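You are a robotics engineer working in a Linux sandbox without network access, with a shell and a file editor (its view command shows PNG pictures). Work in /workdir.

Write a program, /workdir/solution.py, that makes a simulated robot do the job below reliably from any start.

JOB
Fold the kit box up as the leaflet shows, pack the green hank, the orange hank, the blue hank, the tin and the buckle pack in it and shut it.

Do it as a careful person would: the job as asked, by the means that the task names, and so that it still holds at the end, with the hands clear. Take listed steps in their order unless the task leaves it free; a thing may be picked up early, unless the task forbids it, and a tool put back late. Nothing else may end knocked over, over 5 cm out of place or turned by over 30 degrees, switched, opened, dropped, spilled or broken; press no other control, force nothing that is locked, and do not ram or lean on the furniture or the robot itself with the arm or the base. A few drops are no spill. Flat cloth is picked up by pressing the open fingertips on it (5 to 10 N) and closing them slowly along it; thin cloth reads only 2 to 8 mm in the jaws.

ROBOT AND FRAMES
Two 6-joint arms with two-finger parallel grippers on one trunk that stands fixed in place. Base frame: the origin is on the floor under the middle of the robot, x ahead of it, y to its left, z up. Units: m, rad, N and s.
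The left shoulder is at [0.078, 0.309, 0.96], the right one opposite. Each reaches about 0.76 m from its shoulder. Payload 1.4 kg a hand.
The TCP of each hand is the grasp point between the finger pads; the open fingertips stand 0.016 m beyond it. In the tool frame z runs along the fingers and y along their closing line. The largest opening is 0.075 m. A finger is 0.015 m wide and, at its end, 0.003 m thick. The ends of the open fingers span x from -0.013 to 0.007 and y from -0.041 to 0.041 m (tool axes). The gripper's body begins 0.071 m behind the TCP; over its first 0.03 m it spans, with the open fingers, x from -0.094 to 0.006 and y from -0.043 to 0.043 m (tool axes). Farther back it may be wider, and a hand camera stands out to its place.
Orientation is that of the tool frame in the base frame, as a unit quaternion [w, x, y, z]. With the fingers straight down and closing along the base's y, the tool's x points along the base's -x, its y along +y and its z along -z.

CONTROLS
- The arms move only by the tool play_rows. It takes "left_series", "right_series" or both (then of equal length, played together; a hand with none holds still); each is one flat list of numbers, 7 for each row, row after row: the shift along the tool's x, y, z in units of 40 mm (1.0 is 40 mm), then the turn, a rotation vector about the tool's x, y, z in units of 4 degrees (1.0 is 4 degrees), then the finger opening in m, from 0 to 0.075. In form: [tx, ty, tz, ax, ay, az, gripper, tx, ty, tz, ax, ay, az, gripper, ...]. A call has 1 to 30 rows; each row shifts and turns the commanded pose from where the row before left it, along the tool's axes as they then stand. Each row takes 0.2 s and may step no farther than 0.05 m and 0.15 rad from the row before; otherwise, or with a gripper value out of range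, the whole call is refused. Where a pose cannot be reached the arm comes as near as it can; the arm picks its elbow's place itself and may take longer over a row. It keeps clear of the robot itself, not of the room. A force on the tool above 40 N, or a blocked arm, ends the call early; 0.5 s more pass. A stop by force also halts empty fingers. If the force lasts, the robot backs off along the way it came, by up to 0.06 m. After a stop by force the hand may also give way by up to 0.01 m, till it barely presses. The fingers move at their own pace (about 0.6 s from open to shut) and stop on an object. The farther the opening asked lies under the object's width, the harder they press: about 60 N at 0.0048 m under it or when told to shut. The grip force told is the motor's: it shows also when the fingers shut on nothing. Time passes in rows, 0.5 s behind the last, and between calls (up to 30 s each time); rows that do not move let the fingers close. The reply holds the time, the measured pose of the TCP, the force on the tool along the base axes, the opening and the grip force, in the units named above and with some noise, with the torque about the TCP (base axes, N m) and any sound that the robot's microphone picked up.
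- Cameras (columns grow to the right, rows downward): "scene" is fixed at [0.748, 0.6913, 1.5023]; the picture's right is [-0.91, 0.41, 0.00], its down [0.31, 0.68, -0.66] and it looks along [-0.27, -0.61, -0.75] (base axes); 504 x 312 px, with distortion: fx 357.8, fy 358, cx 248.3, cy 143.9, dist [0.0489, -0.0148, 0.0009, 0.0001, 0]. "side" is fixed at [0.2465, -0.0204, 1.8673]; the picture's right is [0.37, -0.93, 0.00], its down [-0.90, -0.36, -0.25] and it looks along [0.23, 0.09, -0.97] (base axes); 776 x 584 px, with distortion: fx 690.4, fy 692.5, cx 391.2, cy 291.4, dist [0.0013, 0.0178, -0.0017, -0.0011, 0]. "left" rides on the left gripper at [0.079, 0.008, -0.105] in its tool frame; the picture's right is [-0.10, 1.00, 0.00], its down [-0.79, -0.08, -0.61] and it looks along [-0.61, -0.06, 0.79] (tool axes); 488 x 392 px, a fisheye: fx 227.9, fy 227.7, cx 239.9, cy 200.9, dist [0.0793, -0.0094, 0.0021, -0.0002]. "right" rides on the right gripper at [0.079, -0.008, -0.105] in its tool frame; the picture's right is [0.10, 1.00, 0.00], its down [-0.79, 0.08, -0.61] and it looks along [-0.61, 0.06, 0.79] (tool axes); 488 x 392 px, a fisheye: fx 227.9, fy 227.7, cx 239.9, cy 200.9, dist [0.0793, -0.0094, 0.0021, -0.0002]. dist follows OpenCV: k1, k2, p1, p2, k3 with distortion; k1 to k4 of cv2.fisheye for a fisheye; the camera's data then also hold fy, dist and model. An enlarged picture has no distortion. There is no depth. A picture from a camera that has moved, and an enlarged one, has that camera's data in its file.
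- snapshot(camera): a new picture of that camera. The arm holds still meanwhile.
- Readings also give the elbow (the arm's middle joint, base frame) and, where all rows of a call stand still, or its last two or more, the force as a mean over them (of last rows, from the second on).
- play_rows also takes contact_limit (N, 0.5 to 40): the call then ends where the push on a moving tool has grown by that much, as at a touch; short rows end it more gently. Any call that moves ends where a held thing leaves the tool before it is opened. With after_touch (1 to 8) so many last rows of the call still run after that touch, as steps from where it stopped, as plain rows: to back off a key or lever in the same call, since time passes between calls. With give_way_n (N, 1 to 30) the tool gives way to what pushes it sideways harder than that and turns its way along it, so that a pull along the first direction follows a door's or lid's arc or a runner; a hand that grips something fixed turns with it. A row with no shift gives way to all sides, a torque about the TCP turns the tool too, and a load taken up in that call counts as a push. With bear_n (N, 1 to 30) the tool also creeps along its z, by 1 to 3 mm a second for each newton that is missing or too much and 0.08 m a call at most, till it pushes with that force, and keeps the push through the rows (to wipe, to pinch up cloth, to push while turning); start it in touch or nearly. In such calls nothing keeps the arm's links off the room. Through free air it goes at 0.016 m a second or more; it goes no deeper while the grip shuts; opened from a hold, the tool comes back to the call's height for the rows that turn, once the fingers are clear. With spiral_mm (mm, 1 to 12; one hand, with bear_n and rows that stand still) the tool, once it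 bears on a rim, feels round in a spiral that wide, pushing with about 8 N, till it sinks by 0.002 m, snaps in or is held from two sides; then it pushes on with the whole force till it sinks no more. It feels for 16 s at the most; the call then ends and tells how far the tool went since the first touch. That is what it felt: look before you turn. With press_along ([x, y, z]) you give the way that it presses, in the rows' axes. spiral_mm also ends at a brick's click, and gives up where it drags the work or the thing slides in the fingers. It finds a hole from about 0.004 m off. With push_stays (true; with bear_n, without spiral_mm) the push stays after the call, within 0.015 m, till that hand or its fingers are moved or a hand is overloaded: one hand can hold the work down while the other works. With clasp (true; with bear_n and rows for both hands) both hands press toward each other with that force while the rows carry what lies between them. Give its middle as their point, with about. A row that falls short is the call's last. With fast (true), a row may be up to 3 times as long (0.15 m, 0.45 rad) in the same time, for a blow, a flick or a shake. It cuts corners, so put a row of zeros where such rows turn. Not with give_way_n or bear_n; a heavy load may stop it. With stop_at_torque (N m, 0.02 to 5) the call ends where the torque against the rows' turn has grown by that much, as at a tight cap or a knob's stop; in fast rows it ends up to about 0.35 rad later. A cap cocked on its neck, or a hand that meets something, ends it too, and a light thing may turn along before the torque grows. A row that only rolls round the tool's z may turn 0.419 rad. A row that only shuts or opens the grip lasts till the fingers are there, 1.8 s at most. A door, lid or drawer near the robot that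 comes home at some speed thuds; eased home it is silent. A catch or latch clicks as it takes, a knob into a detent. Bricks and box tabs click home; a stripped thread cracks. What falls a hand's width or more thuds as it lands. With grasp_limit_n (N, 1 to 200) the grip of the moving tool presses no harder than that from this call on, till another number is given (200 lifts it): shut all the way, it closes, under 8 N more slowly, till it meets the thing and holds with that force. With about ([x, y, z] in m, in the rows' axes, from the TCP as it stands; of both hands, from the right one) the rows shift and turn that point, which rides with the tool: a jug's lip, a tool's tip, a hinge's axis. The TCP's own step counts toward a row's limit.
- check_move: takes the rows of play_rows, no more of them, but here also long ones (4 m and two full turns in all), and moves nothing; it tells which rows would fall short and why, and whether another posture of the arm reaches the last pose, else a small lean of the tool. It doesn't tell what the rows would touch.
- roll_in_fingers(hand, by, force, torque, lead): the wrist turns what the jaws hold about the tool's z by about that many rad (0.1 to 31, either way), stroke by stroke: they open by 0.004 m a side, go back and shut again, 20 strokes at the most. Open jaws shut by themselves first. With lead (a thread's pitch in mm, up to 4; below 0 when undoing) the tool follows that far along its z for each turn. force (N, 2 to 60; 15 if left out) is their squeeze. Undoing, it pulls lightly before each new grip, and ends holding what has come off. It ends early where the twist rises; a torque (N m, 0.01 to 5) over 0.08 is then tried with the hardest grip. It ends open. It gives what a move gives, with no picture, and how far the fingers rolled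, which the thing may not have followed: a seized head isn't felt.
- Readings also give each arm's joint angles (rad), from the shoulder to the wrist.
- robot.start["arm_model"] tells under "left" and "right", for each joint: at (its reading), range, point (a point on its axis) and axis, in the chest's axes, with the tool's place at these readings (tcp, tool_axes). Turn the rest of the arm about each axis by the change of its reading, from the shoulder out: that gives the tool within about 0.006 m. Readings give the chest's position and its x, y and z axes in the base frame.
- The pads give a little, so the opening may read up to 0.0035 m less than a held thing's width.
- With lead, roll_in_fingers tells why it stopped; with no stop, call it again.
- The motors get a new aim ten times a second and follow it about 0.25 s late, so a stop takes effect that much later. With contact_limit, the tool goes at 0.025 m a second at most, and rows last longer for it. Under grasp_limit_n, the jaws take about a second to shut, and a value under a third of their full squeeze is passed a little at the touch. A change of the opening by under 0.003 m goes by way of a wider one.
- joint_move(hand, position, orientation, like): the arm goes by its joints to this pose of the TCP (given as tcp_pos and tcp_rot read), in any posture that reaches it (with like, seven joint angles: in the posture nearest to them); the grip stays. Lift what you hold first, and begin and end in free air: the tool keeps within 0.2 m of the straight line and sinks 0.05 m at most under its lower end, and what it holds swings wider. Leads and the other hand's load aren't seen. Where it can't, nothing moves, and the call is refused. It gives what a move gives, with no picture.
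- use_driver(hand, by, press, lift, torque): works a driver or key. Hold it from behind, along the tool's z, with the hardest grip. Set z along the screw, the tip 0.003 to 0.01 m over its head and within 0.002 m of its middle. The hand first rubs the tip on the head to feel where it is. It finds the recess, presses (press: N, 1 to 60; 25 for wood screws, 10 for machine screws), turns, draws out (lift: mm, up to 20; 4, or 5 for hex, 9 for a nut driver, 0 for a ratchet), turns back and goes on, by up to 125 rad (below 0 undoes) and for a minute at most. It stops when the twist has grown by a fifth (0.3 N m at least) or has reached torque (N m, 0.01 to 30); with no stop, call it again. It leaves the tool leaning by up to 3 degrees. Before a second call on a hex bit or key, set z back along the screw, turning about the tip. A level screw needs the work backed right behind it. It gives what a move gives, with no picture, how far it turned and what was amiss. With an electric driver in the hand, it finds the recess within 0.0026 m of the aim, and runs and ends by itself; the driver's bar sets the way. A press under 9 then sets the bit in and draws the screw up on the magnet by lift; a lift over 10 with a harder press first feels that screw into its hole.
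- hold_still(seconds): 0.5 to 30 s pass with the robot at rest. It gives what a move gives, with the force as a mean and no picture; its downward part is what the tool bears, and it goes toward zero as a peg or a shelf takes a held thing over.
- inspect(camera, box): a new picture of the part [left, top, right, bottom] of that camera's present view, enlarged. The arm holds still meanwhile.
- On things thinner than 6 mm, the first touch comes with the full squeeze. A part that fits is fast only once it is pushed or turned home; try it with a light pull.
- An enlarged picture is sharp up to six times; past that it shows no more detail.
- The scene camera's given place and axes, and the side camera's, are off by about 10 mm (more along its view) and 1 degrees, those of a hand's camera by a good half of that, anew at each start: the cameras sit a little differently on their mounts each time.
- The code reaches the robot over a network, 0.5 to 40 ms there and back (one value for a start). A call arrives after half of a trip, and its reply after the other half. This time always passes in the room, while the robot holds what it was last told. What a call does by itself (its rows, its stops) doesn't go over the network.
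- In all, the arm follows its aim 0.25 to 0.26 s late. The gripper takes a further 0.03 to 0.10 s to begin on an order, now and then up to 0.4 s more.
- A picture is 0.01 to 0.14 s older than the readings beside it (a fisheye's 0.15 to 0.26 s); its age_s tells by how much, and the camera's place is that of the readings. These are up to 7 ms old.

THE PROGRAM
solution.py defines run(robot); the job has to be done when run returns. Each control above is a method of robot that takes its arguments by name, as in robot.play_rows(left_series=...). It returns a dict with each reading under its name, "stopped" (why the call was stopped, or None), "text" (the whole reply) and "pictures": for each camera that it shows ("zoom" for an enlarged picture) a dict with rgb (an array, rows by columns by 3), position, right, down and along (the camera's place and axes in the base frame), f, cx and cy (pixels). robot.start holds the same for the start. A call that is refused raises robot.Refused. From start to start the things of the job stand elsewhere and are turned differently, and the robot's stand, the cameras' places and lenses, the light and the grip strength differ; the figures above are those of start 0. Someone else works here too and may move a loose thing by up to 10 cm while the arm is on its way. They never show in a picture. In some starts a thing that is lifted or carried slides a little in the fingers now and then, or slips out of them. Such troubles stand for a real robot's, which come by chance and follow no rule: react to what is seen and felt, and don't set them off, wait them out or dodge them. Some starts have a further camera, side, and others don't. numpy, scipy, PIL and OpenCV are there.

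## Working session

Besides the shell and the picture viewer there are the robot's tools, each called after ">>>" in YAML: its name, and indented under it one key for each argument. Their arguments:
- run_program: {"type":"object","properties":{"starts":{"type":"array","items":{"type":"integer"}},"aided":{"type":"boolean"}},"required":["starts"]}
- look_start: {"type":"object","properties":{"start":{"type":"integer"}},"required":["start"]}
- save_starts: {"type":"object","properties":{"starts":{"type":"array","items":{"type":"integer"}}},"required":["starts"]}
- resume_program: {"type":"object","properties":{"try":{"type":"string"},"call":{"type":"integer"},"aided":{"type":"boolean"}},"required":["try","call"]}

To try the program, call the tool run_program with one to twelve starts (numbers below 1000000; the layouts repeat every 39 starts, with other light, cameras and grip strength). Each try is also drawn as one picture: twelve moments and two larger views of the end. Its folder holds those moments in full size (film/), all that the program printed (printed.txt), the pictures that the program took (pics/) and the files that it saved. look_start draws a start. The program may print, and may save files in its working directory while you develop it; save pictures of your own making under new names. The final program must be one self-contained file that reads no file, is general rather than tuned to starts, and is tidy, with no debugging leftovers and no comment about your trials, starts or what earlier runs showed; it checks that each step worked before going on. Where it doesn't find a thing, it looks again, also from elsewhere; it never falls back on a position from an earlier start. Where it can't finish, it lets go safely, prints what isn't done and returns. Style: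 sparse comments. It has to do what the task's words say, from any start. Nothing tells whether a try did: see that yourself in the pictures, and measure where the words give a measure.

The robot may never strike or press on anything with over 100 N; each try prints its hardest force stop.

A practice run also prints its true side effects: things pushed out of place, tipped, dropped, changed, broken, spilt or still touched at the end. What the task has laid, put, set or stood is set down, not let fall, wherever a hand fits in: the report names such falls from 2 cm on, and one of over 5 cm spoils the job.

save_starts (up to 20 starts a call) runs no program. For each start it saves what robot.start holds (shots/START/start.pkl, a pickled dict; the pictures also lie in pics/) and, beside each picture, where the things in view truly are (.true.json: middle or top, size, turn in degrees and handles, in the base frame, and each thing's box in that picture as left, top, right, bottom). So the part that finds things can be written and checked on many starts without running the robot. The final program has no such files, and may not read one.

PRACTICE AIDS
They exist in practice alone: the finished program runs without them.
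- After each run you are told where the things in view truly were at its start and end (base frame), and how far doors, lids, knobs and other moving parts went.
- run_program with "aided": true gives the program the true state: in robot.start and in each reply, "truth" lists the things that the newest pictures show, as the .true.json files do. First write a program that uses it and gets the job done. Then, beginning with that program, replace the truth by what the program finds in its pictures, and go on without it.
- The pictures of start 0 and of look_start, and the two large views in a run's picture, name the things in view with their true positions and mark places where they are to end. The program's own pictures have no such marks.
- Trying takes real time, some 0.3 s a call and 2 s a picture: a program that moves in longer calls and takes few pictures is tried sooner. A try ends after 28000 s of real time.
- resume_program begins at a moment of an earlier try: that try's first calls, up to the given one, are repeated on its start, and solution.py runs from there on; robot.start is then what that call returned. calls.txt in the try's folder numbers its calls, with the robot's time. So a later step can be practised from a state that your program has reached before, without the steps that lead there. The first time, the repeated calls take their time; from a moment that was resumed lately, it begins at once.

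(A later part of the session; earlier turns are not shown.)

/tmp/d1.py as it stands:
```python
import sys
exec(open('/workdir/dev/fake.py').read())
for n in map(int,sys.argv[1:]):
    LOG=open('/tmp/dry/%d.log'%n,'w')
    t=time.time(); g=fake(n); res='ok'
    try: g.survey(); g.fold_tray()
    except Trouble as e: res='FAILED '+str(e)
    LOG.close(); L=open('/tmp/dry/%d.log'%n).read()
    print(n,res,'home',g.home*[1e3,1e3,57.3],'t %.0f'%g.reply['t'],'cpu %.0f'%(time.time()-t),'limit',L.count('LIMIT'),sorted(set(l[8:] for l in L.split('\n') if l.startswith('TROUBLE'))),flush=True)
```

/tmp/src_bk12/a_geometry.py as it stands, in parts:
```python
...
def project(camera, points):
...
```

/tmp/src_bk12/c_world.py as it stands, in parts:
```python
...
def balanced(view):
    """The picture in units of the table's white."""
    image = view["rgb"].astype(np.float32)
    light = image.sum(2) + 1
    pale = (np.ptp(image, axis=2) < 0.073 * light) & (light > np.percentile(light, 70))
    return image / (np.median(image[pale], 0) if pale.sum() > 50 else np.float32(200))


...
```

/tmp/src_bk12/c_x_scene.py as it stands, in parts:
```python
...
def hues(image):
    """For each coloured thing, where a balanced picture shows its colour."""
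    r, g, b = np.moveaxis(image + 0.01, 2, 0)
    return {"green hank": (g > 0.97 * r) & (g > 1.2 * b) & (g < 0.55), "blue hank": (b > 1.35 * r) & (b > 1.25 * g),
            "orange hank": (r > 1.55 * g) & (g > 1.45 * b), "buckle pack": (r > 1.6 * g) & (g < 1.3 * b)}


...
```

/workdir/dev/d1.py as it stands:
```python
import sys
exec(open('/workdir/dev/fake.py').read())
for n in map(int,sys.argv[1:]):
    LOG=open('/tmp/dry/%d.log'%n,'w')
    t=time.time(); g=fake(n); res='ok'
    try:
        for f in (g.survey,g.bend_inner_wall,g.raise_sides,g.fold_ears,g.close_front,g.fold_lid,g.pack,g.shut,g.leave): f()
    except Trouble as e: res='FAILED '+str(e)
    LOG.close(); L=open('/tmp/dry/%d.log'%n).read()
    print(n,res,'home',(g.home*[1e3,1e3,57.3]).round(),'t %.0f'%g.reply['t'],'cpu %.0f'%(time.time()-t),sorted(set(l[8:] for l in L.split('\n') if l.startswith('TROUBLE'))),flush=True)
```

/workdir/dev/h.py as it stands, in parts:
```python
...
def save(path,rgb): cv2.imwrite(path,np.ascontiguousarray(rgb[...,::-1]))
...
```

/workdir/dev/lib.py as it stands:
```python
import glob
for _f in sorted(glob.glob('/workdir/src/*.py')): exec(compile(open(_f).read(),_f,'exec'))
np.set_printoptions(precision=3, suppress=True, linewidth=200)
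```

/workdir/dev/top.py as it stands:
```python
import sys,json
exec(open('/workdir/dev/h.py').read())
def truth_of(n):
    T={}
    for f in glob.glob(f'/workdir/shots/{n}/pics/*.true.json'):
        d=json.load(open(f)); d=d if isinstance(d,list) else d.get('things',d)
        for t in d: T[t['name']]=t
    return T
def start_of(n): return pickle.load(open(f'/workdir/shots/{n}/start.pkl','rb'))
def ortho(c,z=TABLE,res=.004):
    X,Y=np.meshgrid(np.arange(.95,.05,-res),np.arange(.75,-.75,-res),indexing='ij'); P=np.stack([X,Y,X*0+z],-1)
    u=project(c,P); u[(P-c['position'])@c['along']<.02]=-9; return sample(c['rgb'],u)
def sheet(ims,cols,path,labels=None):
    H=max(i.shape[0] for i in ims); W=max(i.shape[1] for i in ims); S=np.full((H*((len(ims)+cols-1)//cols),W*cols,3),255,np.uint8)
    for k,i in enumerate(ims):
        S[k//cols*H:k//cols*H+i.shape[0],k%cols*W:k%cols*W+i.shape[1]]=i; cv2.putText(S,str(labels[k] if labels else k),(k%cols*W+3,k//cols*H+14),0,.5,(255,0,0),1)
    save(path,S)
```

```bash
cd /workdir && cat dev/h.py; cat dev/fake.py; head -20 runs/107_start1045/calls.txt | cut -c1-220; ls runs/107_start1045/pics | head -20; cat runs/107_start1045/pics/$(ls runs/107_start1045/pics | grep json | sed -n 6p)
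```

```text
# development harness: logging, checkpoints
import sys,os,pickle,glob,time
exec(open('/workdir/dev/lib.py').read())
import types; sys.modules['job']=types.ModuleType('job'); Place.__module__='job'; sys.modules['job'].Place=Place
LOG=open('log.txt','a') if 'runs' in os.getcwd() else sys.stdout
def log(*a): print(*a,file=LOG,flush=True)
def save(path,rgb): cv2.imwrite(path,np.ascontiguousarray(rgb[...,::-1]))
def draw(c,places,k=1,col=(0,255,0)):
    im=cv2.resize(c['rgb'],None,fx=k,fy=k,interpolation=cv2.INTER_CUBIC)
    for n,(R,t) in places.items():
        P=np.c_[PANELS[n].outline,np.full(len(PANELS[n].outline),CARD/2)]@R.T+t
        Q=np.concatenate([np.linspace(a,b,8) for a,b in zip(P,np.roll(P,-1,0))])
        u=(project(c,Q)+.5)*k-.5
        cv2.polylines(im,[np.round(u*16).clip(-1e6,1e6).astype(np.int32)],True,col,1,cv2.LINE_AA,4)
    return im
def truth(g):
    T=g.reply.get('truth') or []
    return {t['name'][8:]:round(t['now']) for t in T if 'now' in t and t['name'].startswith('kit') and abs(t['now'])>.6},[(*t['centre'][:2],t['yaw'],t['tilt']) for t in T if t['name']=='kit box']
f1=lambda v:' '.join('%.0f'%x for x in v)
def state(g,tag,hs=HANDS):
    R0,t0=g.world.frame(); out=['%.0f'%g.reply['t'],tag]; o=np.array([0,0,TIP])
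    for h in hs:
        p,R=g.pose(h); a,B=g.world.tool(h,g.aim[h])
        out+=[h[0].upper(),'tip',f1(R0.T@(p+R@o-t0)*1e3),'| miss',f1(R0.T@(a+B@o-p-R@o)*1e3),'| F',f1(R0.T@np.array(g.reply[h+'_contact_force'])),'| w %.1f g %.0f'%(g.opening(h)*1e3,g.reply[h+'_grip_force'])]
    if os.path.exists('/workdir/JE'): out+=['je',deg(g.sent(hs[0])-g.q[hs[0]]).round(1)]
    out+=[l for l in g.reply['text'].split('\n') if not l.startswith(('left','right','chest','t:'))]
    if 'truth' in g.reply: out+=truth(g)
    log(*out)
def keep(g,tag=''):
    os.makedirs('st',exist_ok=True); d={k:v for k,v in g.__dict__.items() if k not in('robot','world','arms','reply')}; d['fixed']=g.world.fixed; d['table']=g.world.table
    pickle.dump((d,g.world.x,g.world.P,g.robot.start.get('arm_model')),open('st/%.1f.pkl'%g.reply['t'],'wb')); log('keep',tag,'t',g.reply['t'],'call',getattr(g.robot,'n','?'))
class Count:
    def __init__(s,robot,n): s.robot=robot; s.start=robot.start; s.Refused=robot.Refused; s.n=n; s.t=robot.start['t']
    def __getattr__(s,name):
        f=getattr(s.robot,name)
        def call(**k):
            r=f(**k); s.n+=1; return r
        return call
def resume(robot,run,cls,n=0):
    f=min(glob.glob(f'/workdir/runs/{run if run[-1]==chr(47) else run+chr(42)}/st/*.pkl'),key=lambda x:abs(float(os.path.basename(x)[:-4])-robot.start['t'])); log('from',f,robot.start['t'])
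    d,x,P,m=pickle.load(open(f,'rb')); robot.start['arm_model']=m; robot.start.setdefault('chest position',[0,0,.96])
    g=cls(Count(robot,n)); g.__dict__.update(d); g.world.x,g.world.P=x,P; g.world.fixed=d.get('fixed',set()); g.world.table=d.get('table',g.world.table); return g
NS=[0]
def show(g,v,k=1):
    NS[0]+=1; os.makedirs('my',exist_ok=True); save('my/%03d.png'%NS[0],draw(g.world.camera(v)[0],g.world.places(),k))
    pickle.dump((v,g.world.x,g.world.P,g.reply.get('truth'),getattr(g.world,'prior',None)),open('my/%03d.pkl'%NS[0],'wb'))
def peek(g,at,half=50,cam='side'):
    c=pickle.load(open('/workdir/shots/%d/start.pkl'%int(os.getcwd().split('start')[-1].split('_')[0]),'rb'))['pictures'][cam]; R0,t0=g.world.frame()
    u=project(c,R0@mm(at)+t0); H,W=c['rgb'].shape[:2]; hy=half*H/W; x=np.clip(u[0],half,W-half); y=np.clip(u[1],hy,H-hy)
    z=g.robot.inspect(camera=cam,box=[int(x-half),int(y-hy),int(x+half),int(y+hy)])['pictures']['zoom']
    NS[0]+=1; os.makedirs('my',exist_ok=True); save('my/%03d.png'%NS[0],z['rgb'])
_fit=World.fit
def _fit2(w,v): w.prior=(w.x.copy(),w.P.copy()); return _fit(w,v)
World.fit=_fit2
class Dev(Job):
    def go(s,goals,*a):
        super().go(goals,*a); s.record(goals)
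    def record(s,goals):
        with open('arrivals.txt','a') as f:
            for h in goals: print(s.reply['t'],HANDS.index(h),*np.r_[s.aim[h],s.lead[h],s.q[h]].round(4),file=f)
    def seen(s,v,m): show(s,v); log('  look',NS[0],v['hand'],'%.2f'%m,{k:round(a) for k,a in s.world.angles().items() if abs(a)>1},s.world.x[BOX:BOX+3]*[1e3,1e3,57.3])
    def trace(s,tag,h,*a):
        if a and isinstance(a[0],Stroke): k=a[0]; log('  stroke',k.name,'flip',k.flip,'lean',k.lean,'tilt',k.tilt,'along',k.along,'pin %.1f shut %.1f'%(k.pin*1e3,k.shut*1e3))
        if tag.startswith('KEEP'):
            if 'truth' in s.robot.start: full(s,tag)
            return keep(s,tag)
        state(s,tag,[h] if h else HANDS)
def calib(g,b):
    w=g.world; w.x[BOX:BOX+3]=b
    for k,(p,yaw,pitch,roll) in enumerate([([.36,.2,.95],35,0,0),([.46,.17,.86],0,28,17),([.42,.16,.84],75,6,-17)]):
        g.go({h:Key(np.array(p)*[1,sg,1]+[0,.03,0],turn(EZ,-sg*yaw)@expm(rad([sg*roll,-pitch,0]))@DOWN,OPEN) for h,sg in zip(HANDS,(1,-1))})
        for h in HANDS:
            v=g.view(h); w.see_fingertips(v); g.seen(v,w.fit(v))
def zoomhand(g,h,box=(150,120,330,260)):
    z=g.robot.inspect(camera=h,box=list(box))['pictures']['zoom']; NS[0]+=1; os.makedirs('my',exist_ok=True); save('my/%03d.png'%NS[0],z['rgb'])
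def spy(g,h,c,at,half=40):
    R0,t0=g.world.frame(); u=project(c,R0@mm(at)+t0); x=np.clip(u[0],half,488-half); y=np.clip(u[1],half*.7,392-half*.7); zoomhand(g,h,[int(x-half),int(y-half*.7),int(x+half),int(y+half*.7)])
def bk(g,tip,z,y,w=0.,F=(0,0,0)):
    R0,t0=g.world.frame(); return fingertip(R0@mm(tip)+t0,R0@axes(np.array(z,float),np.array(y,float)),w,R0@np.array(F,float))
class Null:
    def __init__(s,r): s.start=r.start; s.Refused=r.Refused
    def __getattr__(s,n): return lambda **k:{**s.start,'stopped':None,'text':''}
def full(g,tag,cam='side'):
    r=g.robot.snapshot(camera=cam); NS[0]+=1; os.makedirs('my',exist_ok=True); save('my/%03d.png'%NS[0],r['pictures'][cam]['rgb'])
    if 'truth' in r: g.reply['truth']=r['truth']
    state(g,tag)

def attempt(g,*steps):
    import traceback
    try:
        for n in steps: getattr(g,n)()
        log('ALL DONE')
    except Trouble as e: log('GAVE UP',e)
    except Exception: log(traceback.format_exc())
    g.leave(); full(g,'end','scene')
STEPS=('survey','bend_inner_wall','raise_sides','fold_ears','close_front','fold_lid','pack','shut')
# dry run of the whole job on a layout, with perfect perception
import sys,os
exec(open('/workdir/dev/top.py').read()); exec(open('/workdir/dev/mock.py').read())
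os.makedirs('/tmp/dry',exist_ok=True); os.chdir('/tmp/dry')
World.fit=lambda *a,**k:1; World.see_fingertips=lambda *a:None; World.overlap=lambda *a:(0,1); World.gauge=lambda w,v,n,A:(w.angles()[n],99); show=lambda *a,**k:None; keep=lambda *a:None
SC=pickle.load(open('/workdir/dev/scenes.pkl','rb')) if os.path.exists('/workdir/dev/scenes.pkl') else {}
class Fake(Dev):
    shut_at=.0085
    def seen(s,*a): pass
    def record(s,*a): pass
    def opening(s,h): return max(s.reply[h+'_width'],s.shut_at)
    def trace(s,tag,h,*a):
        if a and isinstance(a[0],Stroke): k=a[0]; log('  stroke',h,k.name,'flip',k.flip,'lean',k.lean,'tilt',k.tilt,'along',k.along)
        if tag.startswith('KEEP'): log(tag,'%.0f'%s.reply['t'])
        if tag[:5]=='press': s.clicked=True
    def wall_angle(s,*a): return super().wall_angle(*a)+7
    def locate_box(s,*a):
        if s.home is None: b=s.T['kit box']; s.world.put([*b['centre'][:2],rad(b['yaw'])],0,0)
        return True
    def fetch(s,name,*a):
        s.cur=name; s.shut_at=THINGS[name][1]; return super().fetch(name,*a)
    def set_down(s,hand,key):
        super().set_down(hand,key); s.shut_at=.0085; s.T[s.cur]={'centre':key.p+key.R[:,2]*TIP,'yaw':deg(np.arctan2(key.R[1,1],key.R[0,1]))+90}
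def fake(n,jitter=0):
    global find_table,find_leaflet,find_thing
    m=Mock(n); g=Fake(Count(m,0)); m.g=g; g.T=T=truth_of(n)
    find_table=lambda *a:SC[n][0]; find_leaflet=lambda *a:Place(*SC[n][1])
    find_thing=lambda c,k,*a:Place(1,np.array(T[k]['centre'][:2]),T[k]['yaw'])
    return g
1 0.1 s check_move
2 2.0 s play_rows
3 2.0 s snapshot
4 2.0 s snapshot
5 2.0 s check_move
6 3.8 s play_rows
7 3.8 s snapshot
8 3.8 s snapshot
9 3.8 s check_move
10 5.5 s play_rows
11 5.5 s snapshot
12 5.6 s snapshot
13 13.8 s check_move
14 15.7 s play_rows
15 15.7 s snapshot
16 15.8 s snapshot
17 15.8 s check_move
18 17.3 s play_rows
19 17.3 s snapshot
20 17.3 s snapshot
000_left.json
000_left.png
000_right.json
000_right.png
000_scene.json
000_scene.png
000_side.json
000_side.png
003_left.json
003_left.png
004_right.json
004_right.png
007_left.json
007_left.png
008_right.json
008_right.png
012_left.json
012_left.png
013_right.json
013_right.png
{"position": [0.2511, -0.3284, 1.0837], "right": [-0.0897, 0.996, -0.0019], "down": [0.7857, 0.072, 0.6144], "along": [0.612, 0.0537, -0.7891], "f": 227.9, "cx": 239.9, "cy": 200.9, "fy": 227.7, "dist": [0.0793, -0.0094, 0.0021, -0.0002], "model": "fisheye", "age_s": 0.198}
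```

```bash
cd /workdir && cat src/c_x_scene.py
```

```text
# Length, width and height of the things to pack.
THINGS = {"green hank": mm([93, 28, 20]), "orange hank": mm([93, 28, 20]), "blue hank": mm([93, 28, 20]),
          "tin": mm([41, 41, 18]), "buckle pack": mm([52, 36, 18])}
LEAFLET, LEAFLET_LEAN = mm([410, 290]), 25
Place = namedtuple("Place", "score xy yaw")


def hues(image):
    """For each coloured thing, where a balanced picture shows its colour."""
    r, g, b = np.moveaxis(image + 0.01, 2, 0)
    return {"green hank": (g > 0.97 * r) & (g > 1.2 * b) & (g < 0.55), "blue hank": (b > 1.35 * r) & (b > 1.25 * g),
            "orange hank": (r > 1.55 * g) & (g > 1.45 * b), "buckle pack": (r > 1.6 * g) & (g < 1.3 * b)}


def board(foot):
    """The leaflet as a block, from the place of its foot."""
    R = turn(EZ, foot.yaw) @ turn(EY, LEAFLET_LEAN)
    return R, np.r_[foot.xy, TABLE] + R @ [0.02, 0, LEAFLET[1] / 2], np.r_[0.02, LEAFLET / 2]


def veil(camera, block, margin):
    """The pixels that a block hides."""
    R, middle, half = block
    corners = np.array(list(itertools.product((-1, 1), repeat=3))) * (half + margin) @ R.T + middle
    points = np.vstack([np.linspace(a, b, 6) for a, b in itertools.combinations(corners, 2)])
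    pixels = project(camera, points[unit(points - camera["position"]) @ camera["along"] > 0.1])
    mask = np.zeros(camera["rgb"].shape[:2], np.uint8)
    if len(pixels) > 2:
        cv2.fillConvexPoly(mask, cv2.convexHull(pixels.clip(-9999, 9999).astype(np.int32)), 1)
    return mask


def past_fingers(camera, image):
    """The pixels that the camera's own hand leaves free."""
    spheres = hand_spheres(camera.get("opening", OPEN))
    spheres = spheres[spheres[:, 0] < 0]
    near = uncovered(placed(camera, camera["mount"], camera["axes"]), spheres[:, :3], spheres[:, 3] * 1.7 + 0.002) == 0
    dark = (image.mean(2) < 0.62) & (np.ptp(image, axis=2) < 0.1) & ~hues(image)["green hank"]
    return 1 - cv2.dilate((near & dark).astype(np.uint8), np.ones((9, 9), np.uint8))


class Chart:
    """Hand pictures redrawn from above on a level plane; rows run along x."""

    def __init__(self, cameras, bounds, cell, height, blocks=()):
        self.low, self.cell = np.array(bounds[0]), cell
        self.x, self.y = (np.arange(low, high, cell) for low, high in zip(*bounds))
        self.points = np.dstack(np.meshgrid(self.x, self.y, TABLE + height, indexing="ij"))
        self.images, self.seen = [], []
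        for camera in cameras:
            image = balanced(camera)
            clear = uncovered(camera, *camera["arm"]) & past_fingers(camera, image)
            for block in blocks:
                clear &= 1 - veil(camera, block, 0.012)
            rays, pixels = unit(self.points - camera["position"]), project(camera, self.points)
            self.images.append(sample(image, pixels))
            self.seen.append((sample(clear * np.float32(1), pixels) > 0.9) & (rays @ camera["along"] > 0.55))
            self.seen[-1] = self.seen[-1] * np.float32(rays[..., 2] ** 2)

    def mean(self, feature):
        """A feature's mean over the pictures that show each cell, the steep views counting most."""
        return sum(feature(image) * seen for image, seen in zip(self.images, self.seen)) / (sum(self.seen) + 0.02)

    def cells(self, points):
        return (np.asarray(points)[..., :2] - self.low) / self.cell

    def covered(self, places, margin):
        """The cells under the card, and within a margin of it."""
        mask = np.zeros(self.points.shape[:2], np.uint8)
        for name, (R, t) in places.items():
            cv2.fillPoly(mask, [self.cells(RINGS[name] @ R.T + t)[:, ::-1].round().astype(np.int32)], 1)
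        return cv2.distanceTransform(1 - mask, cv2.DIST_L2, 3) * self.cell <= margin

    def match(self, labels, pattern, reach, yaws):
        """The places at which a pattern, given as weights at points in its own frame, fits best for each yaw."""
        steps = np.arange(-int(reach / self.cell), int(reach / self.cell) + 1) * self.cell
        grid, found = np.dstack(np.meshgrid(steps, steps, indexing="ij")), []
        for yaw in yaws:
            kernel = pattern(grid @ turn(EZ, yaw)[:2, :2]).astype(np.float32)
            scores = cv2.filter2D(labels.astype(np.float32), -1, kernel, borderType=cv2.BORDER_CONSTANT)
            i, j = np.unravel_index(scores.argmax(), scores.shape)
            found.append(Place(scores[i, j] / kernel[kernel > 0].sum(), np.array([self.x[i], self.y[j]]), yaw))
        return sorted(found, key=lambda place: -place.score)


def find_card(cameras, angles, yaws):
    """The likely places of the box, best first."""
    plan = Chart([], [(-0.4, -0.4), (0.4, 0.4)], 0.004, 0)
    shape = plan.covered(fold(angles), 0) * np.float32(1.5) - 0.5 * plan.covered(fold(angles), 0.025)
    chart = Chart(cameras, WORKTOP - [(0.06, 0), (0, 0)], 0.006, CARD)
    return chart.match(chart.mean(card_map), lambda p: sample(shape.astype(np.float32), plan.cells(p)[..., ::-1]),
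                       0.38, yaws)


def find_table(cameras, places):
    """The table's front right and back left corners: the first steps in colour that run all along it."""
    chart, bounds = Chart(cameras, WORKTOP, 0.003, 0), WORKTOP.copy()
    seen = (sum(chart.seen) > 0.1) & ~chart.covered(places, 0.02)

    def edge(axis, band, places, order):
        def step(image):
            image = cv2.GaussianBlur(image, (0, 0), 1)
            return abs(np.roll(image, 2, axis) - np.roll(image, -2, axis)).max(2) / (image.max(2) + 0.05)

        steps = cv2.dilate(np.moveaxis(chart.mean(step), axis, 0), np.ones((3, 1), np.uint8))[:, band]
        known = np.moveaxis(seen, axis, 0)[:, band]
        strength = np.array([np.percentile(row[k], 20) if k.sum() > 50 else 0 for row, k in zip(steps, known)])
        for i in order:
            if strength[i] > 0.05 and strength[i] >= strength[max(0, i - 3):i + 4].max():
                return places[i]
        return places[order[-1]]

    band = (chart.x > 0.34) & (chart.x < 0.75)
    bounds[0, 1] = edge(1, band, chart.y, np.flatnonzero(chart.y < -0.35)[:2:-1])
    bounds[1, 1] = edge(1, band, chart.y, np.flatnonzero(chart.y > 0.35)[:-3])
    band = (chart.y > bounds[0, 1]) & (chart.y < bounds[1, 1])
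    bounds[0, 0] = edge(0, band, chart.x, np.flatnonzero(chart.x < 0.42)[:2:-1])
    return bounds


def find_leaflet(cameras, table, places):
    """The place of the leaflet's foot: a thin dark line on the table, with drawings of the card behind it."""
    chart = Chart(cameras, [(0.42, table[0, 1] + 0.03), (1.0, table[1, 1] - 0.03)], 0.003, 0)

    def line(image):
        light = cv2.GaussianBlur(image.mean(2), (0, 0), 1)
        before = np.roll(light, 6, 0)
        return ((np.minimum(before, np.roll(light, -4, 0)) - light) * 8 * (before > 0.7)).clip(0, 1)

    def pattern(p):
        return (abs(p[..., 0]) < 0.004) * np.sign(LEAFLET[0] / 2 - abs(p[..., 1])) * (abs(p[..., 1]) < 0.25)

    free = ~chart.covered(places, 0.012)
    drawn = (chart.mean(lambda image: card_map(image) > 0) > 0.6) & free
    near = cv2.distanceTransform((~drawn).astype(np.uint8), cv2.DIST_L2, 3) * chart.cell < 0.13
    return chart.match(chart.mean(line) * (free & near), pattern, 0.25, np.arange(-30, 31, 2))[0]


def find_thing(cameras, name, bounds, blocks, others, floor):
    """The place of a thing: by its colour, or for the tin by its lid's rim and label, apart from the others."""
    length, width, height = THINGS[name]
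    if name == "tin":
        return find_rim(Chart(cameras, bounds, 0.002, floor + height, blocks), width / 2, others)

    def pattern(p):
        along, across = abs(p[..., 0]), abs(p[..., 1])
        if "hank" in name:
            beyond = np.hypot(np.maximum(along - (length - width) / 2, 0), across) - width / 2
            return (beyond < 0) * (along > 0.013) - 0.5 * (beyond > 0.002) * (beyond < 0.012)
        beyond = np.maximum(along - length / 2, across - width / 2)
        return (beyond < 0) - 0.5 * (beyond > 0.002) * (beyond < 0.012)

    chart = Chart(cameras, bounds, 0.002, floor + 0.55 * height, blocks)
    labels = chart.mean(lambda image: hues(image)[name] * 1.25 - 0.25)
    best = chart.match(labels, pattern, 0.06, range(0, 180, 15))[0]
    return chart.match(labels, pattern, 0.06, best.yaw + np.arange(-9, 10, 3))[0]


def disc(size):
    return cv2.getStructuringElement(cv2.MORPH_ELLIPSE, (size, size))


def find_rim(chart, radius, others):
    ways = rad(np.arange(0, 360, 15))
    ways = np.c_[np.cos(ways), np.sin(ways)]

    def rim(image):
        light = cv2.GaussianBlur(image.mean(2), (0, 0), 0.6)
        slope, shifts = np.dstack(np.gradient(light)), (ways * radius / chart.cell).round().astype(int)
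        grey = (np.ptp(image, axis=2) < 0.12) & (light > 0.35)
        fits = [np.roll((abs(slope @ way) - abs(slope @ (way[::-1] * [1, -1])) / 2).clip(-0.02, 0.04), -shift, (0, 1))
                for way, shift in zip(ways, shifts)]
        cord = sum(mask for name, mask in hues(image).items() if "hank" in name)
        plain = (cv2.blur(grey * np.float32(1), (13, 13)) > 0.8) & (cv2.blur(cord.astype(np.float32), (19, 19)) < 0.08)
        filled = cv2.morphologyEx(light, cv2.MORPH_CLOSE, disc(3))
        label = (cv2.morphologyEx(filled, cv2.MORPH_TOPHAT, disc(11)) / (filled + 0.05) / 0.15).clip(0, 1) * grey
        return (np.mean(fits, 0) / 0.075 + 1.1 * cv2.filter2D(label, -1, disc(15) / disc(15).sum())) * plain

    chart.seen = [cv2.erode(seen, np.ones((15, 15), np.uint8)) for seen in chart.seen]
    free = gaps(others, chart.points.reshape(-1, 1, 3), radius / 2).reshape(chart.points.shape[:2]) > 0
    return chart.match(chart.mean(rim) * free, lambda p: norm(p, axis=2) < 0.003, 0.004, [0])[0]
```

```bash
cd /workdir && (python3 dev/d1.py 31 & python3 dev/d1.py 36; wait); grep -n "table\|pack \|TROUBLE\|slide" /tmp/dry/31.log | cut -c1-260; echo; grep -n "table\|stroke\|TROUBLE\|slide\|KEEP" /tmp/dry/36.log | cut -c1-200; awk '{print $1,$2,$4}' runs/107_start1045/calls.txt | sed -n '700,1453p' | awk '{printf "%s:%s:%s ", $1,$2,substr($3,1,1)}' | cut -c1-3000
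```

```text
36 ok home [415.  80. 186.] t 520 cpu 23 []
31 ok home [405. -40.   0.] t 525 cpu 24 []
4:spot buckle pack 1.0 [0.591 0.269] 92.0
6:table [ 0.169 -0.525  0.9    0.474] leaflet [ 0.666 -0.045] -2 home [ 0.405 -0.04   0.   ] [('gree', 1.0, 0.413, -0.416), ('oran', 1.0, 0.27, -0.388), ('blue', 1.0, 0.292, 0.337), ('buck', 1.0, 0.591, 0.269), ('tin', 1.0, 0.366, -0.313)]
10:slide right 1.1969559873617734 (0, 1, 0, 52) [ 0.405 -0.04   0.   ]
61:pack green hank right 0.16 (0, -1, 0, 0, 0, 0) 0.15 ((-62, 4), 270, -1, np.int64(0), 0)
64:pack orange hank right 0.21 (0, 1, 0, 0, 0, 0) 0.03 ((-25, 4), 90, 1, np.int64(0), 0)
67:pack blue hank left 0.7 (0, -1, 15, 0, 0, 0) 0.19 ((12, 4), 90, -1, np.int64(15), 0)
70:pack tin right 0.09 (30, 1, 0, 0, 0, 0) 0.21 ((56, -30), 90, 1, np.int64(0), 0)
73:pack buckle pack left 1.32 (0, -1, 15, 0, 0, -8) 0.21 ((53, 34), 90, -1, np.int64(15), 0)
74:spot buckle pack 1.0 [0.591 0.269] 92.0
75:KEEP buckle pack 464
82:spot buckle pack 1.0 [ 0.458 -0.006] 89.99855803416561
83:in tray buckle pack [53. 34. 12.] [18. 26.]

6:table [ 0.256 -0.471  0.9    0.534] leaflet [0.744 0.021] -4 home [0.415 0.08  3.246] [('gree', 1.0, 0.313, -0.373), ('oran', 1.0, 0.327, -0.281), ('blue', 1.0, 0.352, 0.331), ('buck', 1.0, 0.499, 0
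7:  stroke left wall top flip 1 lean -20 tilt 34 along 0
8:  stroke left inner wall flip 1 lean -20 tilt 48 along 0
9:KEEP bent 33
10:slide left 1.9812136640414542 (0, -1, 28, 64) [0.415 0.08  3.246]
11:  stroke left left side flip 1 lean -20 tilt 34 along 0
13:KEEP left side 70
14:  stroke left right side flip -1 lean 0 tilt 34 along 0
16:KEEP right side 100
23:KEEP left front ear 121
30:KEEP right front ear 144
37:KEEP left back ear 176
44:KEEP right back ear 198
46:KEEP lifted 214
49:KEEP tray 241
50:  stroke right left wing flip -1 lean 20 tilt 34 along 1
52:KEEP left wing 269
53:  stroke right right wing flip 1 lean 0 tilt 34 along 0
55:KEEP right wing 298
56:  stroke right flap flip -1 lean 0 tilt 34 along 0
58:KEEP flap 329
60:KEEP raised 345
63:KEEP green hank 370
66:KEEP orange hank 394
69:KEEP blue hank 416
72:KEEP tin 437
75:KEEP buckle pack 461
86:KEEP packed 463
700:887.2:s 701:887.2:c 702:888.9:p 703:888.9:s 704:888.9:s 705:889.0:c 706:890.7:p 707:890.7:s 708:890.7:s 709:892.1:c 710:894.0:p 711:894.0:s 712:894.1:s 713:894.1:c 714:895.6:p 715:895.6:s 716:895.6:s 717:895.7:c 718:897.2:p 719:897.2:s 720:897.2:s 721:899.5:c 722:901.0:p 723:901.0:s 724:901.0:s 725:901.0:c 726:902.8:p 727:902.8:s 728:902.8:s 729:903.6:c 730:903.7:c 731:903.7:c 732:906.4:p 733:906.4:s 734:908.2:p 735:908.9:p 736:910.8:p 737:912.8:p 738:913.9:p 739:913.9:c 740:918.6:p 741:918.6:s 742:920.0:p 743:921.0:p 744:923.3:p 745:926.0:p 746:926.1:c 747:926.1:c 748:926.1:c 749:928.6:p 750:928.6:s 751:930.4:p 752:932.3:p 753:934.2:p 754:935.4:p 755:935.4:c 756:938.5:p 757:938.5:s 758:939.9:p 759:940.7:p 760:941.4:p 761:943.7:p 762:946.4:p 763:946.6:c 764:946.6:c 765:946.6:c 766:949.1:p 767:949.1:s 768:950.9:p 769:952.8:p 770:954.8:p 771:955.9:p 772:955.9:c 773:959.2:p 774:959.2:s 775:960.6:p 776:961.4:p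 777:962.1:p 778:964.9:p 779:967.6:p 780:967.7:c 781:970.2:p 782:970.2:s 783:970.2:s 784:970.2:c 785:972.0:p 786:972.0:s 787:972.0:s 788:972.0:c 789:973.7:p 790:973.7:s 791:973.7:s 792:975.1:c 793:977.1:p 794:977.1:s 795:977.1:s 796:977.1:c 797:978.6:p 798:978.6:s 799:978.6:s 800:978.7:c 801:980.2:p 802:980.2:s 803:980.2:s 804:982.5:c 805:984.0:p 806:984.0:s 807:984.0:s 808:984.1:c 809:985.8:p 810:985.8:s 811:985.8:s 812:986.6:c 813:988.3:p 814:988.3:s 815:988.3:s 816:988.3:c 817:990.1:p 818:990.1:s 819:990.1:s 820:990.1:c 821:991.8:p 822:991.8:s 823:991.8:s 824:993.2:c 825:995.1:p 826:995.1:s 827:995.2:s 828:995.2:c 829:996.7:p 830:996.7:s 831:996.7:s 832:996.8:c 833:998.3:p 834:998.3:s 835:998.3:s 836:1000.6:c 837:1002.1:p 838:1002.1:s 839:1002.2:s 840:1002.2:c 841:1003.9:p 842:1003.9:s 843:1003.9:s 844:1004.7:c 845:1006.5:p 846:1006.5:s 847:1006.5:s 848:1006.5:c 849:1008.2:p 850:1008.2:s 851:1008.2:s 852:1008.3:c 853:1010.0:p 854:1010.0:s 855:1010.0:s 856:1011.4:c 857:1013.3:p 858:1013.3:s 859:1013.3:s 860:1013.3:c 861:1014.9:p 862:1014.9:s 863:1014.9:s 864:1014.9:c 865:1016.4:p 866:1016.4:s 867:1016.4:s 868:1018.8:c 869:1020.3:p 870:1020.3:s 871:1020.3:s 872:1020.4:c 873:1022.1:p 874:1022.1:s 875:1022.1:s 876:1023.0:c 877:1024.7:p 878:1024.7:s 879:1024.7:s 880:1024.7:c 881:1026.4:p 882:1026.4:s 883:1026.4:s 884:1026.5:c 885:1028.2:p 886:1028.2:s 887:1028.2:s 888:1029.6:c 889:1031.5:p 890:1031.5:s 891:1031.5:s 892:1031.5:c 893:1033.0:p 894:1033.1:s 895:1033.1:s 896:1033.1:c 897:1034.6:p 898:1034.6:s 899:1034.6:s 900:1037.2:c 901:1038.7:p 902:1038.7:s 903:1038.7:s 904:1038.7:c 905:1040.5:p 906:1040.5:s 907:1040.5:s 908:1041.4:c 909:1043.2:p 910:1043.2:s 911:1043.2:s 912:1043.2:c 913:1045.1:p 914:1045.1:s 915:1045.1:s 916:1045.2:c 917:1046.9:p 918:1046.9:s 919:1046.9:s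 920:1048.4:c 921:1050.3:p 922:1050.3:s 923:1050.3:s 924:1050.4:c 925:1051.9:p 926:1051.9:s 927:1051.9:s 928:1052.0:c 929:1053.5:p 930:1053.5:s 931:1053.5:s 932:1055.9:c 933:1057.4:p 934:1057.4:s 935:1057.5:s 936:1057.5:c 937:1059.2:p 938:1059.2:s 939:1059.2:s 940:1060.0:c 941
```

```bash
cd /workdir && cat src/d_rig.py
```

```text
# An aim for a hand: the TCP's true pose, the opening, and the force and torque that the tool is to exert.
Key = namedtuple("Key", "p R width push", defaults=(None, np.zeros(6)))
STIFFNESS = np.array([80, 80, 80, 10, 10, 10.0])
FRICTION_LAG = np.array([0.005, 0.014, 0.009, 0.006, 0.008, 0.008])
DOWN = axes(-EZ, EY)
TABLE_TOP = (np.eye(3), EZ * (TABLE - 0.5), np.array([2, 2, 0.5]))
TRUNK = [(np.eye(3), np.array([0, 0, 0.86]), np.array([0.158, 0.45, 0.06]))]
TRUNK += [(np.eye(3), np.array([0.06, y, 1]), np.array([0.075, 0.06, 0.12])) for y in (-0.3, 0.3)]
TRUNK += [(np.eye(3), np.array([0, 0, 0.96]), np.array([0.158, 0.18, 0.05]))]
FOREARM, FINGERS = 7, 6


def other(hand):
    return HANDS[hand == "left"]


def raised(key, height):
    return Key(key.p + EZ * height, key.R, key.width)


def led(lead, step):
    """The lead that overcomes the joints' friction after a step."""
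    return np.clip(lead + 3 * step, -FRICTION_LAG, FRICTION_LAG)


def between(a, b, step=0.06):
    return np.linspace(a, b, int(abs(b - a).max() / step) + 2)


def sphere_gap(ours, theirs):
    """The least gap between two sets of spheres, at any of their poses."""
    (a, r), (b, s) = ours, theirs
    return (cdist(a.reshape(-1, 3), b.reshape(-1, 3)) - np.tile(r, len(a))[:, None] - np.tile(s, len(b))).min()


class Rig:
    """Moves the arms along joint paths, leading the soft joints by their friction and by the force wanted."""

    def __init__(self, robot):
        self.robot = robot
        chest = np.array(robot.start["chest position"])
        self.arms = {h: Arm(robot.start["arm_model"][h], chest) for h in HANDS}
        self.world = World(self.arms)
        self.q, self.furniture, self.loose, self.astray, self.laden = {}, [], {}, set(), set()
        self.clicked = False
        self.note(robot.start)
        self.aim = dict(self.q)
        self.lead, self.bend, self.push = ({h: np.zeros(6) for h in HANDS} for _ in range(3))
        self.width = {h: min(OPEN, robot.start[h + "_width"]) for h in HANDS}

    def note(self, reply):
        self.reply = reply
        self.clicked |= any(line.startswith("heard") and "click" in line for line in reply.get("text", "").split("\n"))
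        for h in HANDS:
            R = Rotation.from_quat(np.roll(reply[h + "_tcp_rot"], -1)).as_matrix()
            self.q[h] = self.arms[h].refine(reply[h + "_tcp_pos"], R, np.array(reply[h + "_joint angles"])[JOINTS])

    def pose(self, hand):
        return self.world.tool(hand, self.q[hand])

    def tip(self, hand):
        p, R = self.pose(hand)
        return p + R[:, 2] * TIP

    def opening(self, hand):
        return self.reply[hand + "_width"]

    def view(self, hand):
        picture = self.robot.snapshot(camera=hand)["pictures"][hand]
        p, R = self.arms[hand].fk(self.q[hand])
        far = other(hand)
        centres, radii = self.arms[far].spheres(self.q[far] + self.world.errors(far)[:6], self.opening(far))
        held = self.tip(hand) + np.outer((-0.025, 0, 0.025)[:3 * (hand in self.laden)], R[:, 0]) - R[:, 2] * 0.01
        return {**picture, "hand": hand, "q": self.q[hand], "mount": R.T @ (picture["position"] - p),
                "arm": (np.vstack([centres[0], held]), np.r_[radii + 0.006, [0.028] * len(held)]),
                "opening": self.opening(hand),
                "axes": R.T @ np.c_[picture["right"], picture["down"], picture["along"]]}

    def sent(self, hand):
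        return self.aim[hand] + self.lead[hand] + self.bend[hand]

    def bending(self, hand, q, push):
        return self.arms[hand].jacobian(q)[2].T @ push / STIFFNESS if push.any() else np.zeros(6)

    def series(self, hand, Q, widths):
        poses = [self.arms[hand].fk(q) for q in Q]
        return np.array([[*(R.T @ (b - a) / 0.04), *(logm(R.T @ B) / rad(4)), np.clip(w, 0, OPEN)]
                         for (a, R), (b, B), w in zip(poses, poses[1:], widths)]).round(5)

    def send(self, sent, widths, **options):
        """Plays the steps between these joint aims, split where they are too long for a row."""
        scale = 3 if options.get("fast") else 1
        while len(next(iter(widths.values()))):
            rows = {h: self.series(h, sent[h][:31], widths[h]) for h in sent}
            long = np.flatnonzero(np.any([(norm(r[:, :3], axis=1) > 1.24 * scale) |
                                          (norm(r[:, 3:6], axis=1) > 2.13 * scale) for r in rows.values()], 0))
            if len(long):
                sent = {h: np.insert(Q, long + 1, (Q[long] + Q[long + 1]) / 2, 0) for h, Q in sent.items()}
                widths = {h: np.insert(w, long, w[long]) for h, w in widths.items()}
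                continue
            try:
                self.note(self.robot.play_rows(**{h + "_series": r.ravel().tolist() for h, r in rows.items()}, **options))
            except self.robot.Refused as refusal:
                self.halt(rows, Stopped(refusal))
            if self.reply["stopped"]:
                self.halt(HANDS, Stopped(self.reply["stopped"]))
            if "short" in self.reply["text"]:
                self.halt(rows, Short("an arm fell short of its aim"))
            sent, widths = {h: Q[30:] for h, Q in sent.items()}, {h: w[30:] for h, w in widths.items()}

    def halt(self, hands, why):
        log("WHY", [l for l in self.reply["text"].split("\n") if not l.startswith(("left", "right", "chest", "t:")) or "short" in l])
        for h in hands:
            self.aim[h] = self.q[h]
            self.lead[h], self.bend[h], self.push[h] = np.zeros((3, 6))
            self.astray.add(h)
        raise why

    def miss(self, hand):
        """How far the tool stands from its aim."""
        return norm(self.arms[hand].fk(self.aim[hand])[0] - self.arms[hand].fk(self.q[hand])[0])

    def realign(self, hand):
        """After a stop the arm's command is unknown; a joint move in free air sets it anew."""
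        p, R = self.arms[hand].fk(self.sent(hand))
        with suppress(self.robot.Refused):
            self.note(self.robot.joint_move(hand=hand, position=p.tolist(), like=np.insert(self.q[hand], 2, 0).tolist(),
                                            orientation=np.roll(Rotation.from_matrix(R).as_quat(), 1).tolist()))
            self.astray.discard(hand)

    def play(self, paths, **options):
        """Plays each hand's rows of joint angles, opening and push."""
        count = max(map(len, paths.values()))
        sent, widths = {}, {}
        for h, path in paths.items():
            path = path + path[-1:] * (count - len(path))
            sent[h], widths[h] = [self.sent(h)], np.array([row[1] for row in path], float)
            for q, self.width[h], self.push[h] in path:
                self.lead[h] = led(self.lead[h], q - self.aim[h])
                self.aim[h], self.bend[h] = q, self.bending(h, q, self.push[h])
                sent[h].append(self.sent(h))
        self.send({h: np.array(Q) for h, Q in sent.items()}, widths, **options)

    def line(self, hand, keys, speed=0.12, spin=0.5):
        """Rows along straight pieces through the keys."""
        q, width, push, rows = self.aim[hand], self.width[hand], self.push[hand], []
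        p, R = self.world.tool(hand, q)
        for key in keys:
            twist, before, after = logm(key.R @ R.T), width, width if key.width is None else key.width
            seconds = max(norm(key.p - p) / speed, norm(twist) / spin, norm(key.push - push) / 25)
            n = max(1, round(seconds / 0.2 + 0.3))
            for s in np.arange(1, n + 1) / n:
                q = self.world.readings(hand, p + (key.p - p) * s, expm(twist * s) @ R, q)
                wanted = before + (after - before) * s
                if s == 1 or min(abs(wanted - width), abs(wanted - after)) > 0.0032:
                    width = wanted
                rows.append((q, width, push + (key.push - push) * s))
            p, R, push = key.p, key.R, key.push
        return rows

    def steps(self, hand, keys):
        """One row for each key."""
        q, rows = self.aim[hand], []
        for key in keys:
            q = self.world.readings(hand, key.p, key.R, q)
            rows.append((q, key.width, key.push))
        return rows

    def move(self, hand, keys, speed=0.12, spin=0.5, rest=0, **options):
        rows = self.line(hand, keys, speed, spin)
        self.play({hand: rows + rows[-1:] * rest}, **options)

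    def let_go(self, hand):
        """Eases a hand's push and lifts it straight up."""
        here = Key(*self.world.tool(hand, self.aim[hand]))
        self.move(hand, [here, raised(here, 0.07)], 0.2, rest=2)

    def settle(self, hand, tolerance=0.0015):
        """Trims the lead until the arm, in free air, stands at its aim."""
        for _ in range(2):
            if self.miss(hand) < tolerance:
                return
            before, miss, lead = self.sent(hand), self.aim[hand] - self.q[hand], self.lead[hand]
            trimmed = np.where(miss * lead > 0, lead + 0.8 * miss, np.sign(miss) * FRICTION_LAG * 0.8)
            self.lead[hand] = np.where(abs(miss) < 0.0012, lead, trimmed).clip(-2 * FRICTION_LAG, 2 * FRICTION_LAG)
            self.send({hand: np.array([before, self.sent(hand)])}, {hand: np.array([self.width[hand]])})

    def obstacles(self):
        return [TABLE_TOP, *self.furniture, *self.loose.values()]

    def clearance(self, hand, Q, width, blocks):
        centres, radii = self.arms[hand].spheres(Q + self.world.errors(hand)[:6], width, hand in self.laden)
        return np.c_[each_gap(blocks, centres, radii), gaps(TRUNK, centres[:, FOREARM:], radii[FOREARM:]) + 0.015]

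    def apart(self, left, right, widths=(OPEN, OPEN)):
        """The gap between the arms at each pair of joint angles."""
        (a, r), (b, s) = self.arms["left"].spheres(left, widths[0]), self.arms["right"].spheres(right, widths[1])
        return (norm(a[:, :, None] - b[:, None], axis=3) - r[:, None] - s).min((1, 2))

    def solve(self, hand, key):
        q = self.arms[hand].ik(key.p, key.R)[0][0] - self.world.errors(hand)[:6]
        return self.world.readings(hand, key.p, key.R, q)

    def parked(self, hand):
        side = 1 if hand == "left" else -1
        return Key(np.array([0.33, side * 0.32, TABLE + 0.23]), turn(EY, -15) @ DOWN)

    def lifted(self, hand, q):
        """The postures in reach that hold the hand higher."""
        p, R = self.arms[hand].fk(q)
        shifts = [EZ * z - R[:, 2] * z / 2 for z in (0.03, 0.06, 0.1)] + [EZ * 0.02 - R[:, 2] * 0.1]
        Q, room = self.arms[hand].ik(p + shifts, [R] * 4)
        return list(Q[room > 0.02])

    def route(self, hand, goal, width, alone):
        """The shortest clear way to these joint angles, as a chain of postures."""
        start, blocks, far = self.aim[hand], self.obstacles() + slabs(self.world.places()), other(hand)

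        def lifted(q):
            return [[]] + [[above] for above in self.lifted(hand, q)]

        def cost(chain):
            return sum(abs(b - a).max() + 0.1 for a, b in zip(chain, chain[1:]))

        def clearance(Q):
            gap, poses = self.clearance(hand, Q, width, blocks), {hand: Q, far: self.aim[far]}
            return np.c_[gap, self.apart(poses["left"], poses["right"], (width, width))] if alone else gap

        park = self.solve(hand, self.parked(hand))
        middles = [[], [(start + goal) / 4 + park / 2], [np.r_[park[:5], (start[5] + goal[5]) / 2]], [park]]
        chains = [[start, *a, *m, *b, goal] for a in lifted(start) for m in middles for b in lifted(goal)]
        ends = clearance(np.array([start, goal]))
        best = -1, None
        for chain in sorted(chains, key=cost):
            Q = np.vstack([between(a, b) for a, b in zip(chain, chain[1:])])
            kept = (ends - 0.003 + 0.05 * abs(Q[:, None] - [start, goal]).max(2)[..., None]).min(1)
            slack = (clearance(Q) - np.minimum(kept, kept.min(1, keepdims=True).clip(0.014, 0.035))).min()
            if slack >= 0:
                return chain
            best = max(best, (slack, chain), key=lambda pair: pair[0])
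        if best[0] < -0.02:
            raise Trouble(f"no clear way for the {hand} hand")
        return best[1]

    def pace(self, hand, chain, speed):
        rows = []
        for a, b in zip(chain, chain[1:]):
            steps = self.series(hand, np.linspace(a, b, 9), np.zeros(8))
            n = max(norm(steps[:, :3], axis=1).max(), norm(steps[:, 3:6], axis=1).max() / 2) * 8 / speed
            rows += list(np.linspace(a, b, int(n) + 2)[1:])
        return rows

    def in_reach(self, timed, skip=0):
        """Whether the robot, which keeps clear of itself, would follow these joint paths, apart from their first rows."""
        rows = {}
        for h, Q in timed.items():
            leads = list(itertools.accumulate(np.diff([self.aim[h], *Q], axis=0), led, initial=self.lead[h]))
            picks = np.linspace(0, len(Q) - 1, min(len(Q), 30)).round().astype(int)
            sent = np.vstack([self.sent(h), (Q + leads[1:])[picks]])
            rows[h + "_series"] = self.series(h, sent, [self.width[h]] * 30).ravel().tolist()
        try:
            text = self.robot.check_move(**rows)["text"]
        except self.robot.Refused:
            return True
        if "short" in text: log("check", skip, text[:300])
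        return all(int(row) <= skip for row in re.findall(r"short: row (?:\d+, )*(\d+)", text))

    def allows(self, hand, keys):
        """Whether the robot would follow these keys, coming from the parking places."""
        timed = {h: list(np.linspace(self.aim[h], self.solve(h, self.parked(h)), 4)[1:]) for h in HANDS}
        Q = [q + self.bending(hand, q, key.push) for key in keys for q in [self.solve(hand, key)]]
        timed[hand] += [*np.linspace(timed[hand][-1], [Q[0], *self.lifted(hand, Q[0])][-1], 4)[1:], *Q]
        timed[other(hand)] += timed[other(hand)][-1:] * (3 + len(Q))
        return self.in_reach({h: np.array(way) for h, way in timed.items()}, 6)

    def vet(self, hand, keys):
        """Makes sure, before anything is touched, that the robot will follow these keys."""
        Q = [q + self.bending(hand, q, push) for q, _, push in self.steps(hand, keys)]
        if not self.in_reach({hand: np.array(Q)}):
            raise Barred("the robot is in its own way")

    def travel(self, goals, speed, checked=True):
        """Takes the hands to these keys, together or one behind the other; tells whether there was a way."""
        for h in sorted(self.astray & set(goals)):
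            self.realign(h)
        widths = {h: self.width[h] if h not in goals or goals[h].width is None else goals[h].width for h in HANDS}
        ways = {h: [self.aim[h]] for h in HANDS}
        for h, key in goals.items():
            chain = self.route(h, self.solve(h, key), max(widths[h], self.width[h]), len(goals) == 1)
            ways[h] = self.pace(h, chain, speed)
        for wait, first in [(0, "left"), *itertools.product((3, 6, 12, 30) * (len(goals) - 1), HANDS)]:
            late = other(first)
            timed = {first: ways[first], late: [self.aim[late]] * min(wait, len(ways[first])) + ways[late]}
            count = max(map(len, timed.values()))
            timed = {h: np.array(Q + Q[-1:] * (count + 2 - len(Q))) for h, Q in timed.items()}
            gap = self.apart(*(timed[h] + self.bend[h] for h in HANDS), [widths[h] for h in HANDS])
            clear = len(goals) == 1 or gap.min() > min(0.02, gap[0] - 0.004, gap[-1] - 0.004)
            if clear and (not checked or self.in_reach({h: timed[h] for h in goals})):
                paths = {h: [(q, widths[h], np.zeros(6)) for q in timed[h]] for h in goals}
                try:
                    self.play(paths, fast=speed > 1, **({} if self.laden else {"grasp_limit_n": 200}))
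                except Short:
                    return False
                for h in goals:
                    if self.miss(h) > 0.014:
                        self.realign(h)
                return True
        return False

    def go(self, goals, speed=1.6):
        """Takes the hands through free air to these keys, if need be by way of their parking places."""
        for h in goals:
            if self.push[h].any():
                self.let_go(h)
        if self.travel(goals, speed):
            return
        log("detour", list(goals))
        waiting = list(goals)
        for checked in (True, True, False):
            waiting = [h for h in waiting if not self.travel({h: self.parked(h)}, speed, checked)]
        if not self.travel(goals, speed):
            raise Barred("the robot is in its own way")

    def rate(self, hand, keys, blocks, beside=None):
        """The true and the sent joint angles for these keys, and their margin to limits and obstacles (1 is ample)."""
        arm, e = self.arms[hand], self.world.errors(hand)
        true, room = arm.ik([k.p - e[10:13] for k in keys], [k.R for k in keys])
        if room.min() < -0.05:
            return None, room.min() - 1
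        bend = np.array([self.bending(hand, q, k.push) for q, k in zip(true, keys)])
        sent = true - e[:6] + bend
        room = min(room.min() + 0.05, (sent - arm.limits[:, 0]).min(), (arm.limits[:, 1] - sent).min())
        width = max(k.width or 0 for k in keys)
        centres, radii = arm.spheres(true, width)
        gap = min(gaps(blocks, centres[:, :-FINGERS - 2], radii[:-FINGERS - 2]).min(),
                  gaps(self.furniture, centres, radii).min())
        Q = np.stack([true, sent])
        centres, radii = arm.spheres(Q, width)
        gap = min(gap, gaps(TRUNK, centres[:, FOREARM:], radii[FOREARM:]).min() - 0.007)
        for mine, theirs in zip(Q, () if beside is None else beside):
            order = 1 if hand == "left" else -1
            gap = min(gap, self.apart(*(mine, theirs)[::order], (min(width, 0.05), 0)[::order]).min() - 0.012)
        return Q, min((room - 0.04) / 0.2, gap / 0.02, 1)
```

```bash
cd /workdir && grep -n "def balanced" -A22 src/*.py | cut -d- -f3- | head -40; cat > /tmp/h1.py <<'E'
import sys,json,glob
exec(open('/workdir/dev/h.py').read())
d='/workdir/runs/107_start1045/pics/'
fs=sorted(glob.glob(d+'*_right.json'))
def load(f):
    c=json.load(open(f)); c={k:np.array(v) if isinstance(v,list) else v for k,v in c.items()}; c['rgb']=cv2.imread(f[:-4]+'png')[...,::-1].copy(); return c
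tiles=[]
for f in fs[1:7]:
    c=load(f); im=balanced(c); u=project(c,np.array([[.27,-.388,.75]]))[0]
    m=hues(im); 
    print(f[-14:],u.round())
    o=(im.clip(0,1)*255).astype(np.uint8).copy(); o2=o.copy(); o2[m['orange hank']]=(0,255,0); o2[m['buckle pack']]=(0,0,255)
    cv2.circle(o2,tuple(int(x) for x in u),25,(255,0,255),1)
    tiles.append(o2)
    x,y=u.round().astype(int)
    if 0<x<488 and 0<y<392:
        p=im[max(0,y-25):y+25,max(0,x-25):x+25].reshape(-1,3)+.01; p=p[p[:,0]>1.4*p[:,1]]
        if len(p): print('  r/g',np.percentile(p[:,0]/p[:,1],[10,50,90]).round(2),'g/b',np.percentile(p[:,1]/p[:,2],[10,50,90]).round(2),len(p))
save('/tmp/o.png',np.vstack([np.hstack(tiles[:3]),np.hstack(tiles[3:])]))
E
python3 /tmp/h1.py
```

```text
src/c_world.py:18:def balanced(view):
    """The picture in units of the table's white."""
    image = view["rgb"].astype(np.float32)
    light = image.sum(2) + 1
    pale = (np.ptp(image, axis=2) < 0.073 * light) & (light > np.percentile(light, 70))
    return image / (np.median(image[pale], 0) if pale.sum() > 50 else np.float32(200))


def card_map(image):
    """1 where a balanced picture shows card, -1 where it shows the table, and 0 elsewhere."""
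    r, g, b = np.moveaxis(cv2.GaussianBlur(image, (0, 0), 0.8), 2, 0)
    light = (r + g + b) / 3 + 1e-3
    warm, hue = (r - b) / light, (g - b) / (r - b + 1e-6)
    card = (warm > 0.28) & (warm < 0.95) & (hue > 0.3) & (hue < 0.72) & (light > 0.1)
    return card.astype(np.float32) - ((abs(warm) < 0.16) & (light > 0.42))


def uncovered(camera, centres, radii):
    """The pixels that none of these spheres hides."""
    mask = np.ones(camera["rgb"].shape[:2], np.uint8)
    circle = np.exp(2j * np.pi * np.arange(12) / 12)
    for centre, radius in zip(centres, radii):
        ray = unit(centre - camera["position"])
004_right.json [195.  57.]
  r/g [1.6  2.08 2.38] g/b [1.3  1.86 2.62] 534
008_right.json [ 169. -167.]
013_right.json [193. -82.]
018_right.json [167. 127.]
  r/g [1.58 2.13 2.42] g/b [1.3  1.96 2.68] 590
022_right.json [122. -89.]
027_right.json [ 73. -56.]
```

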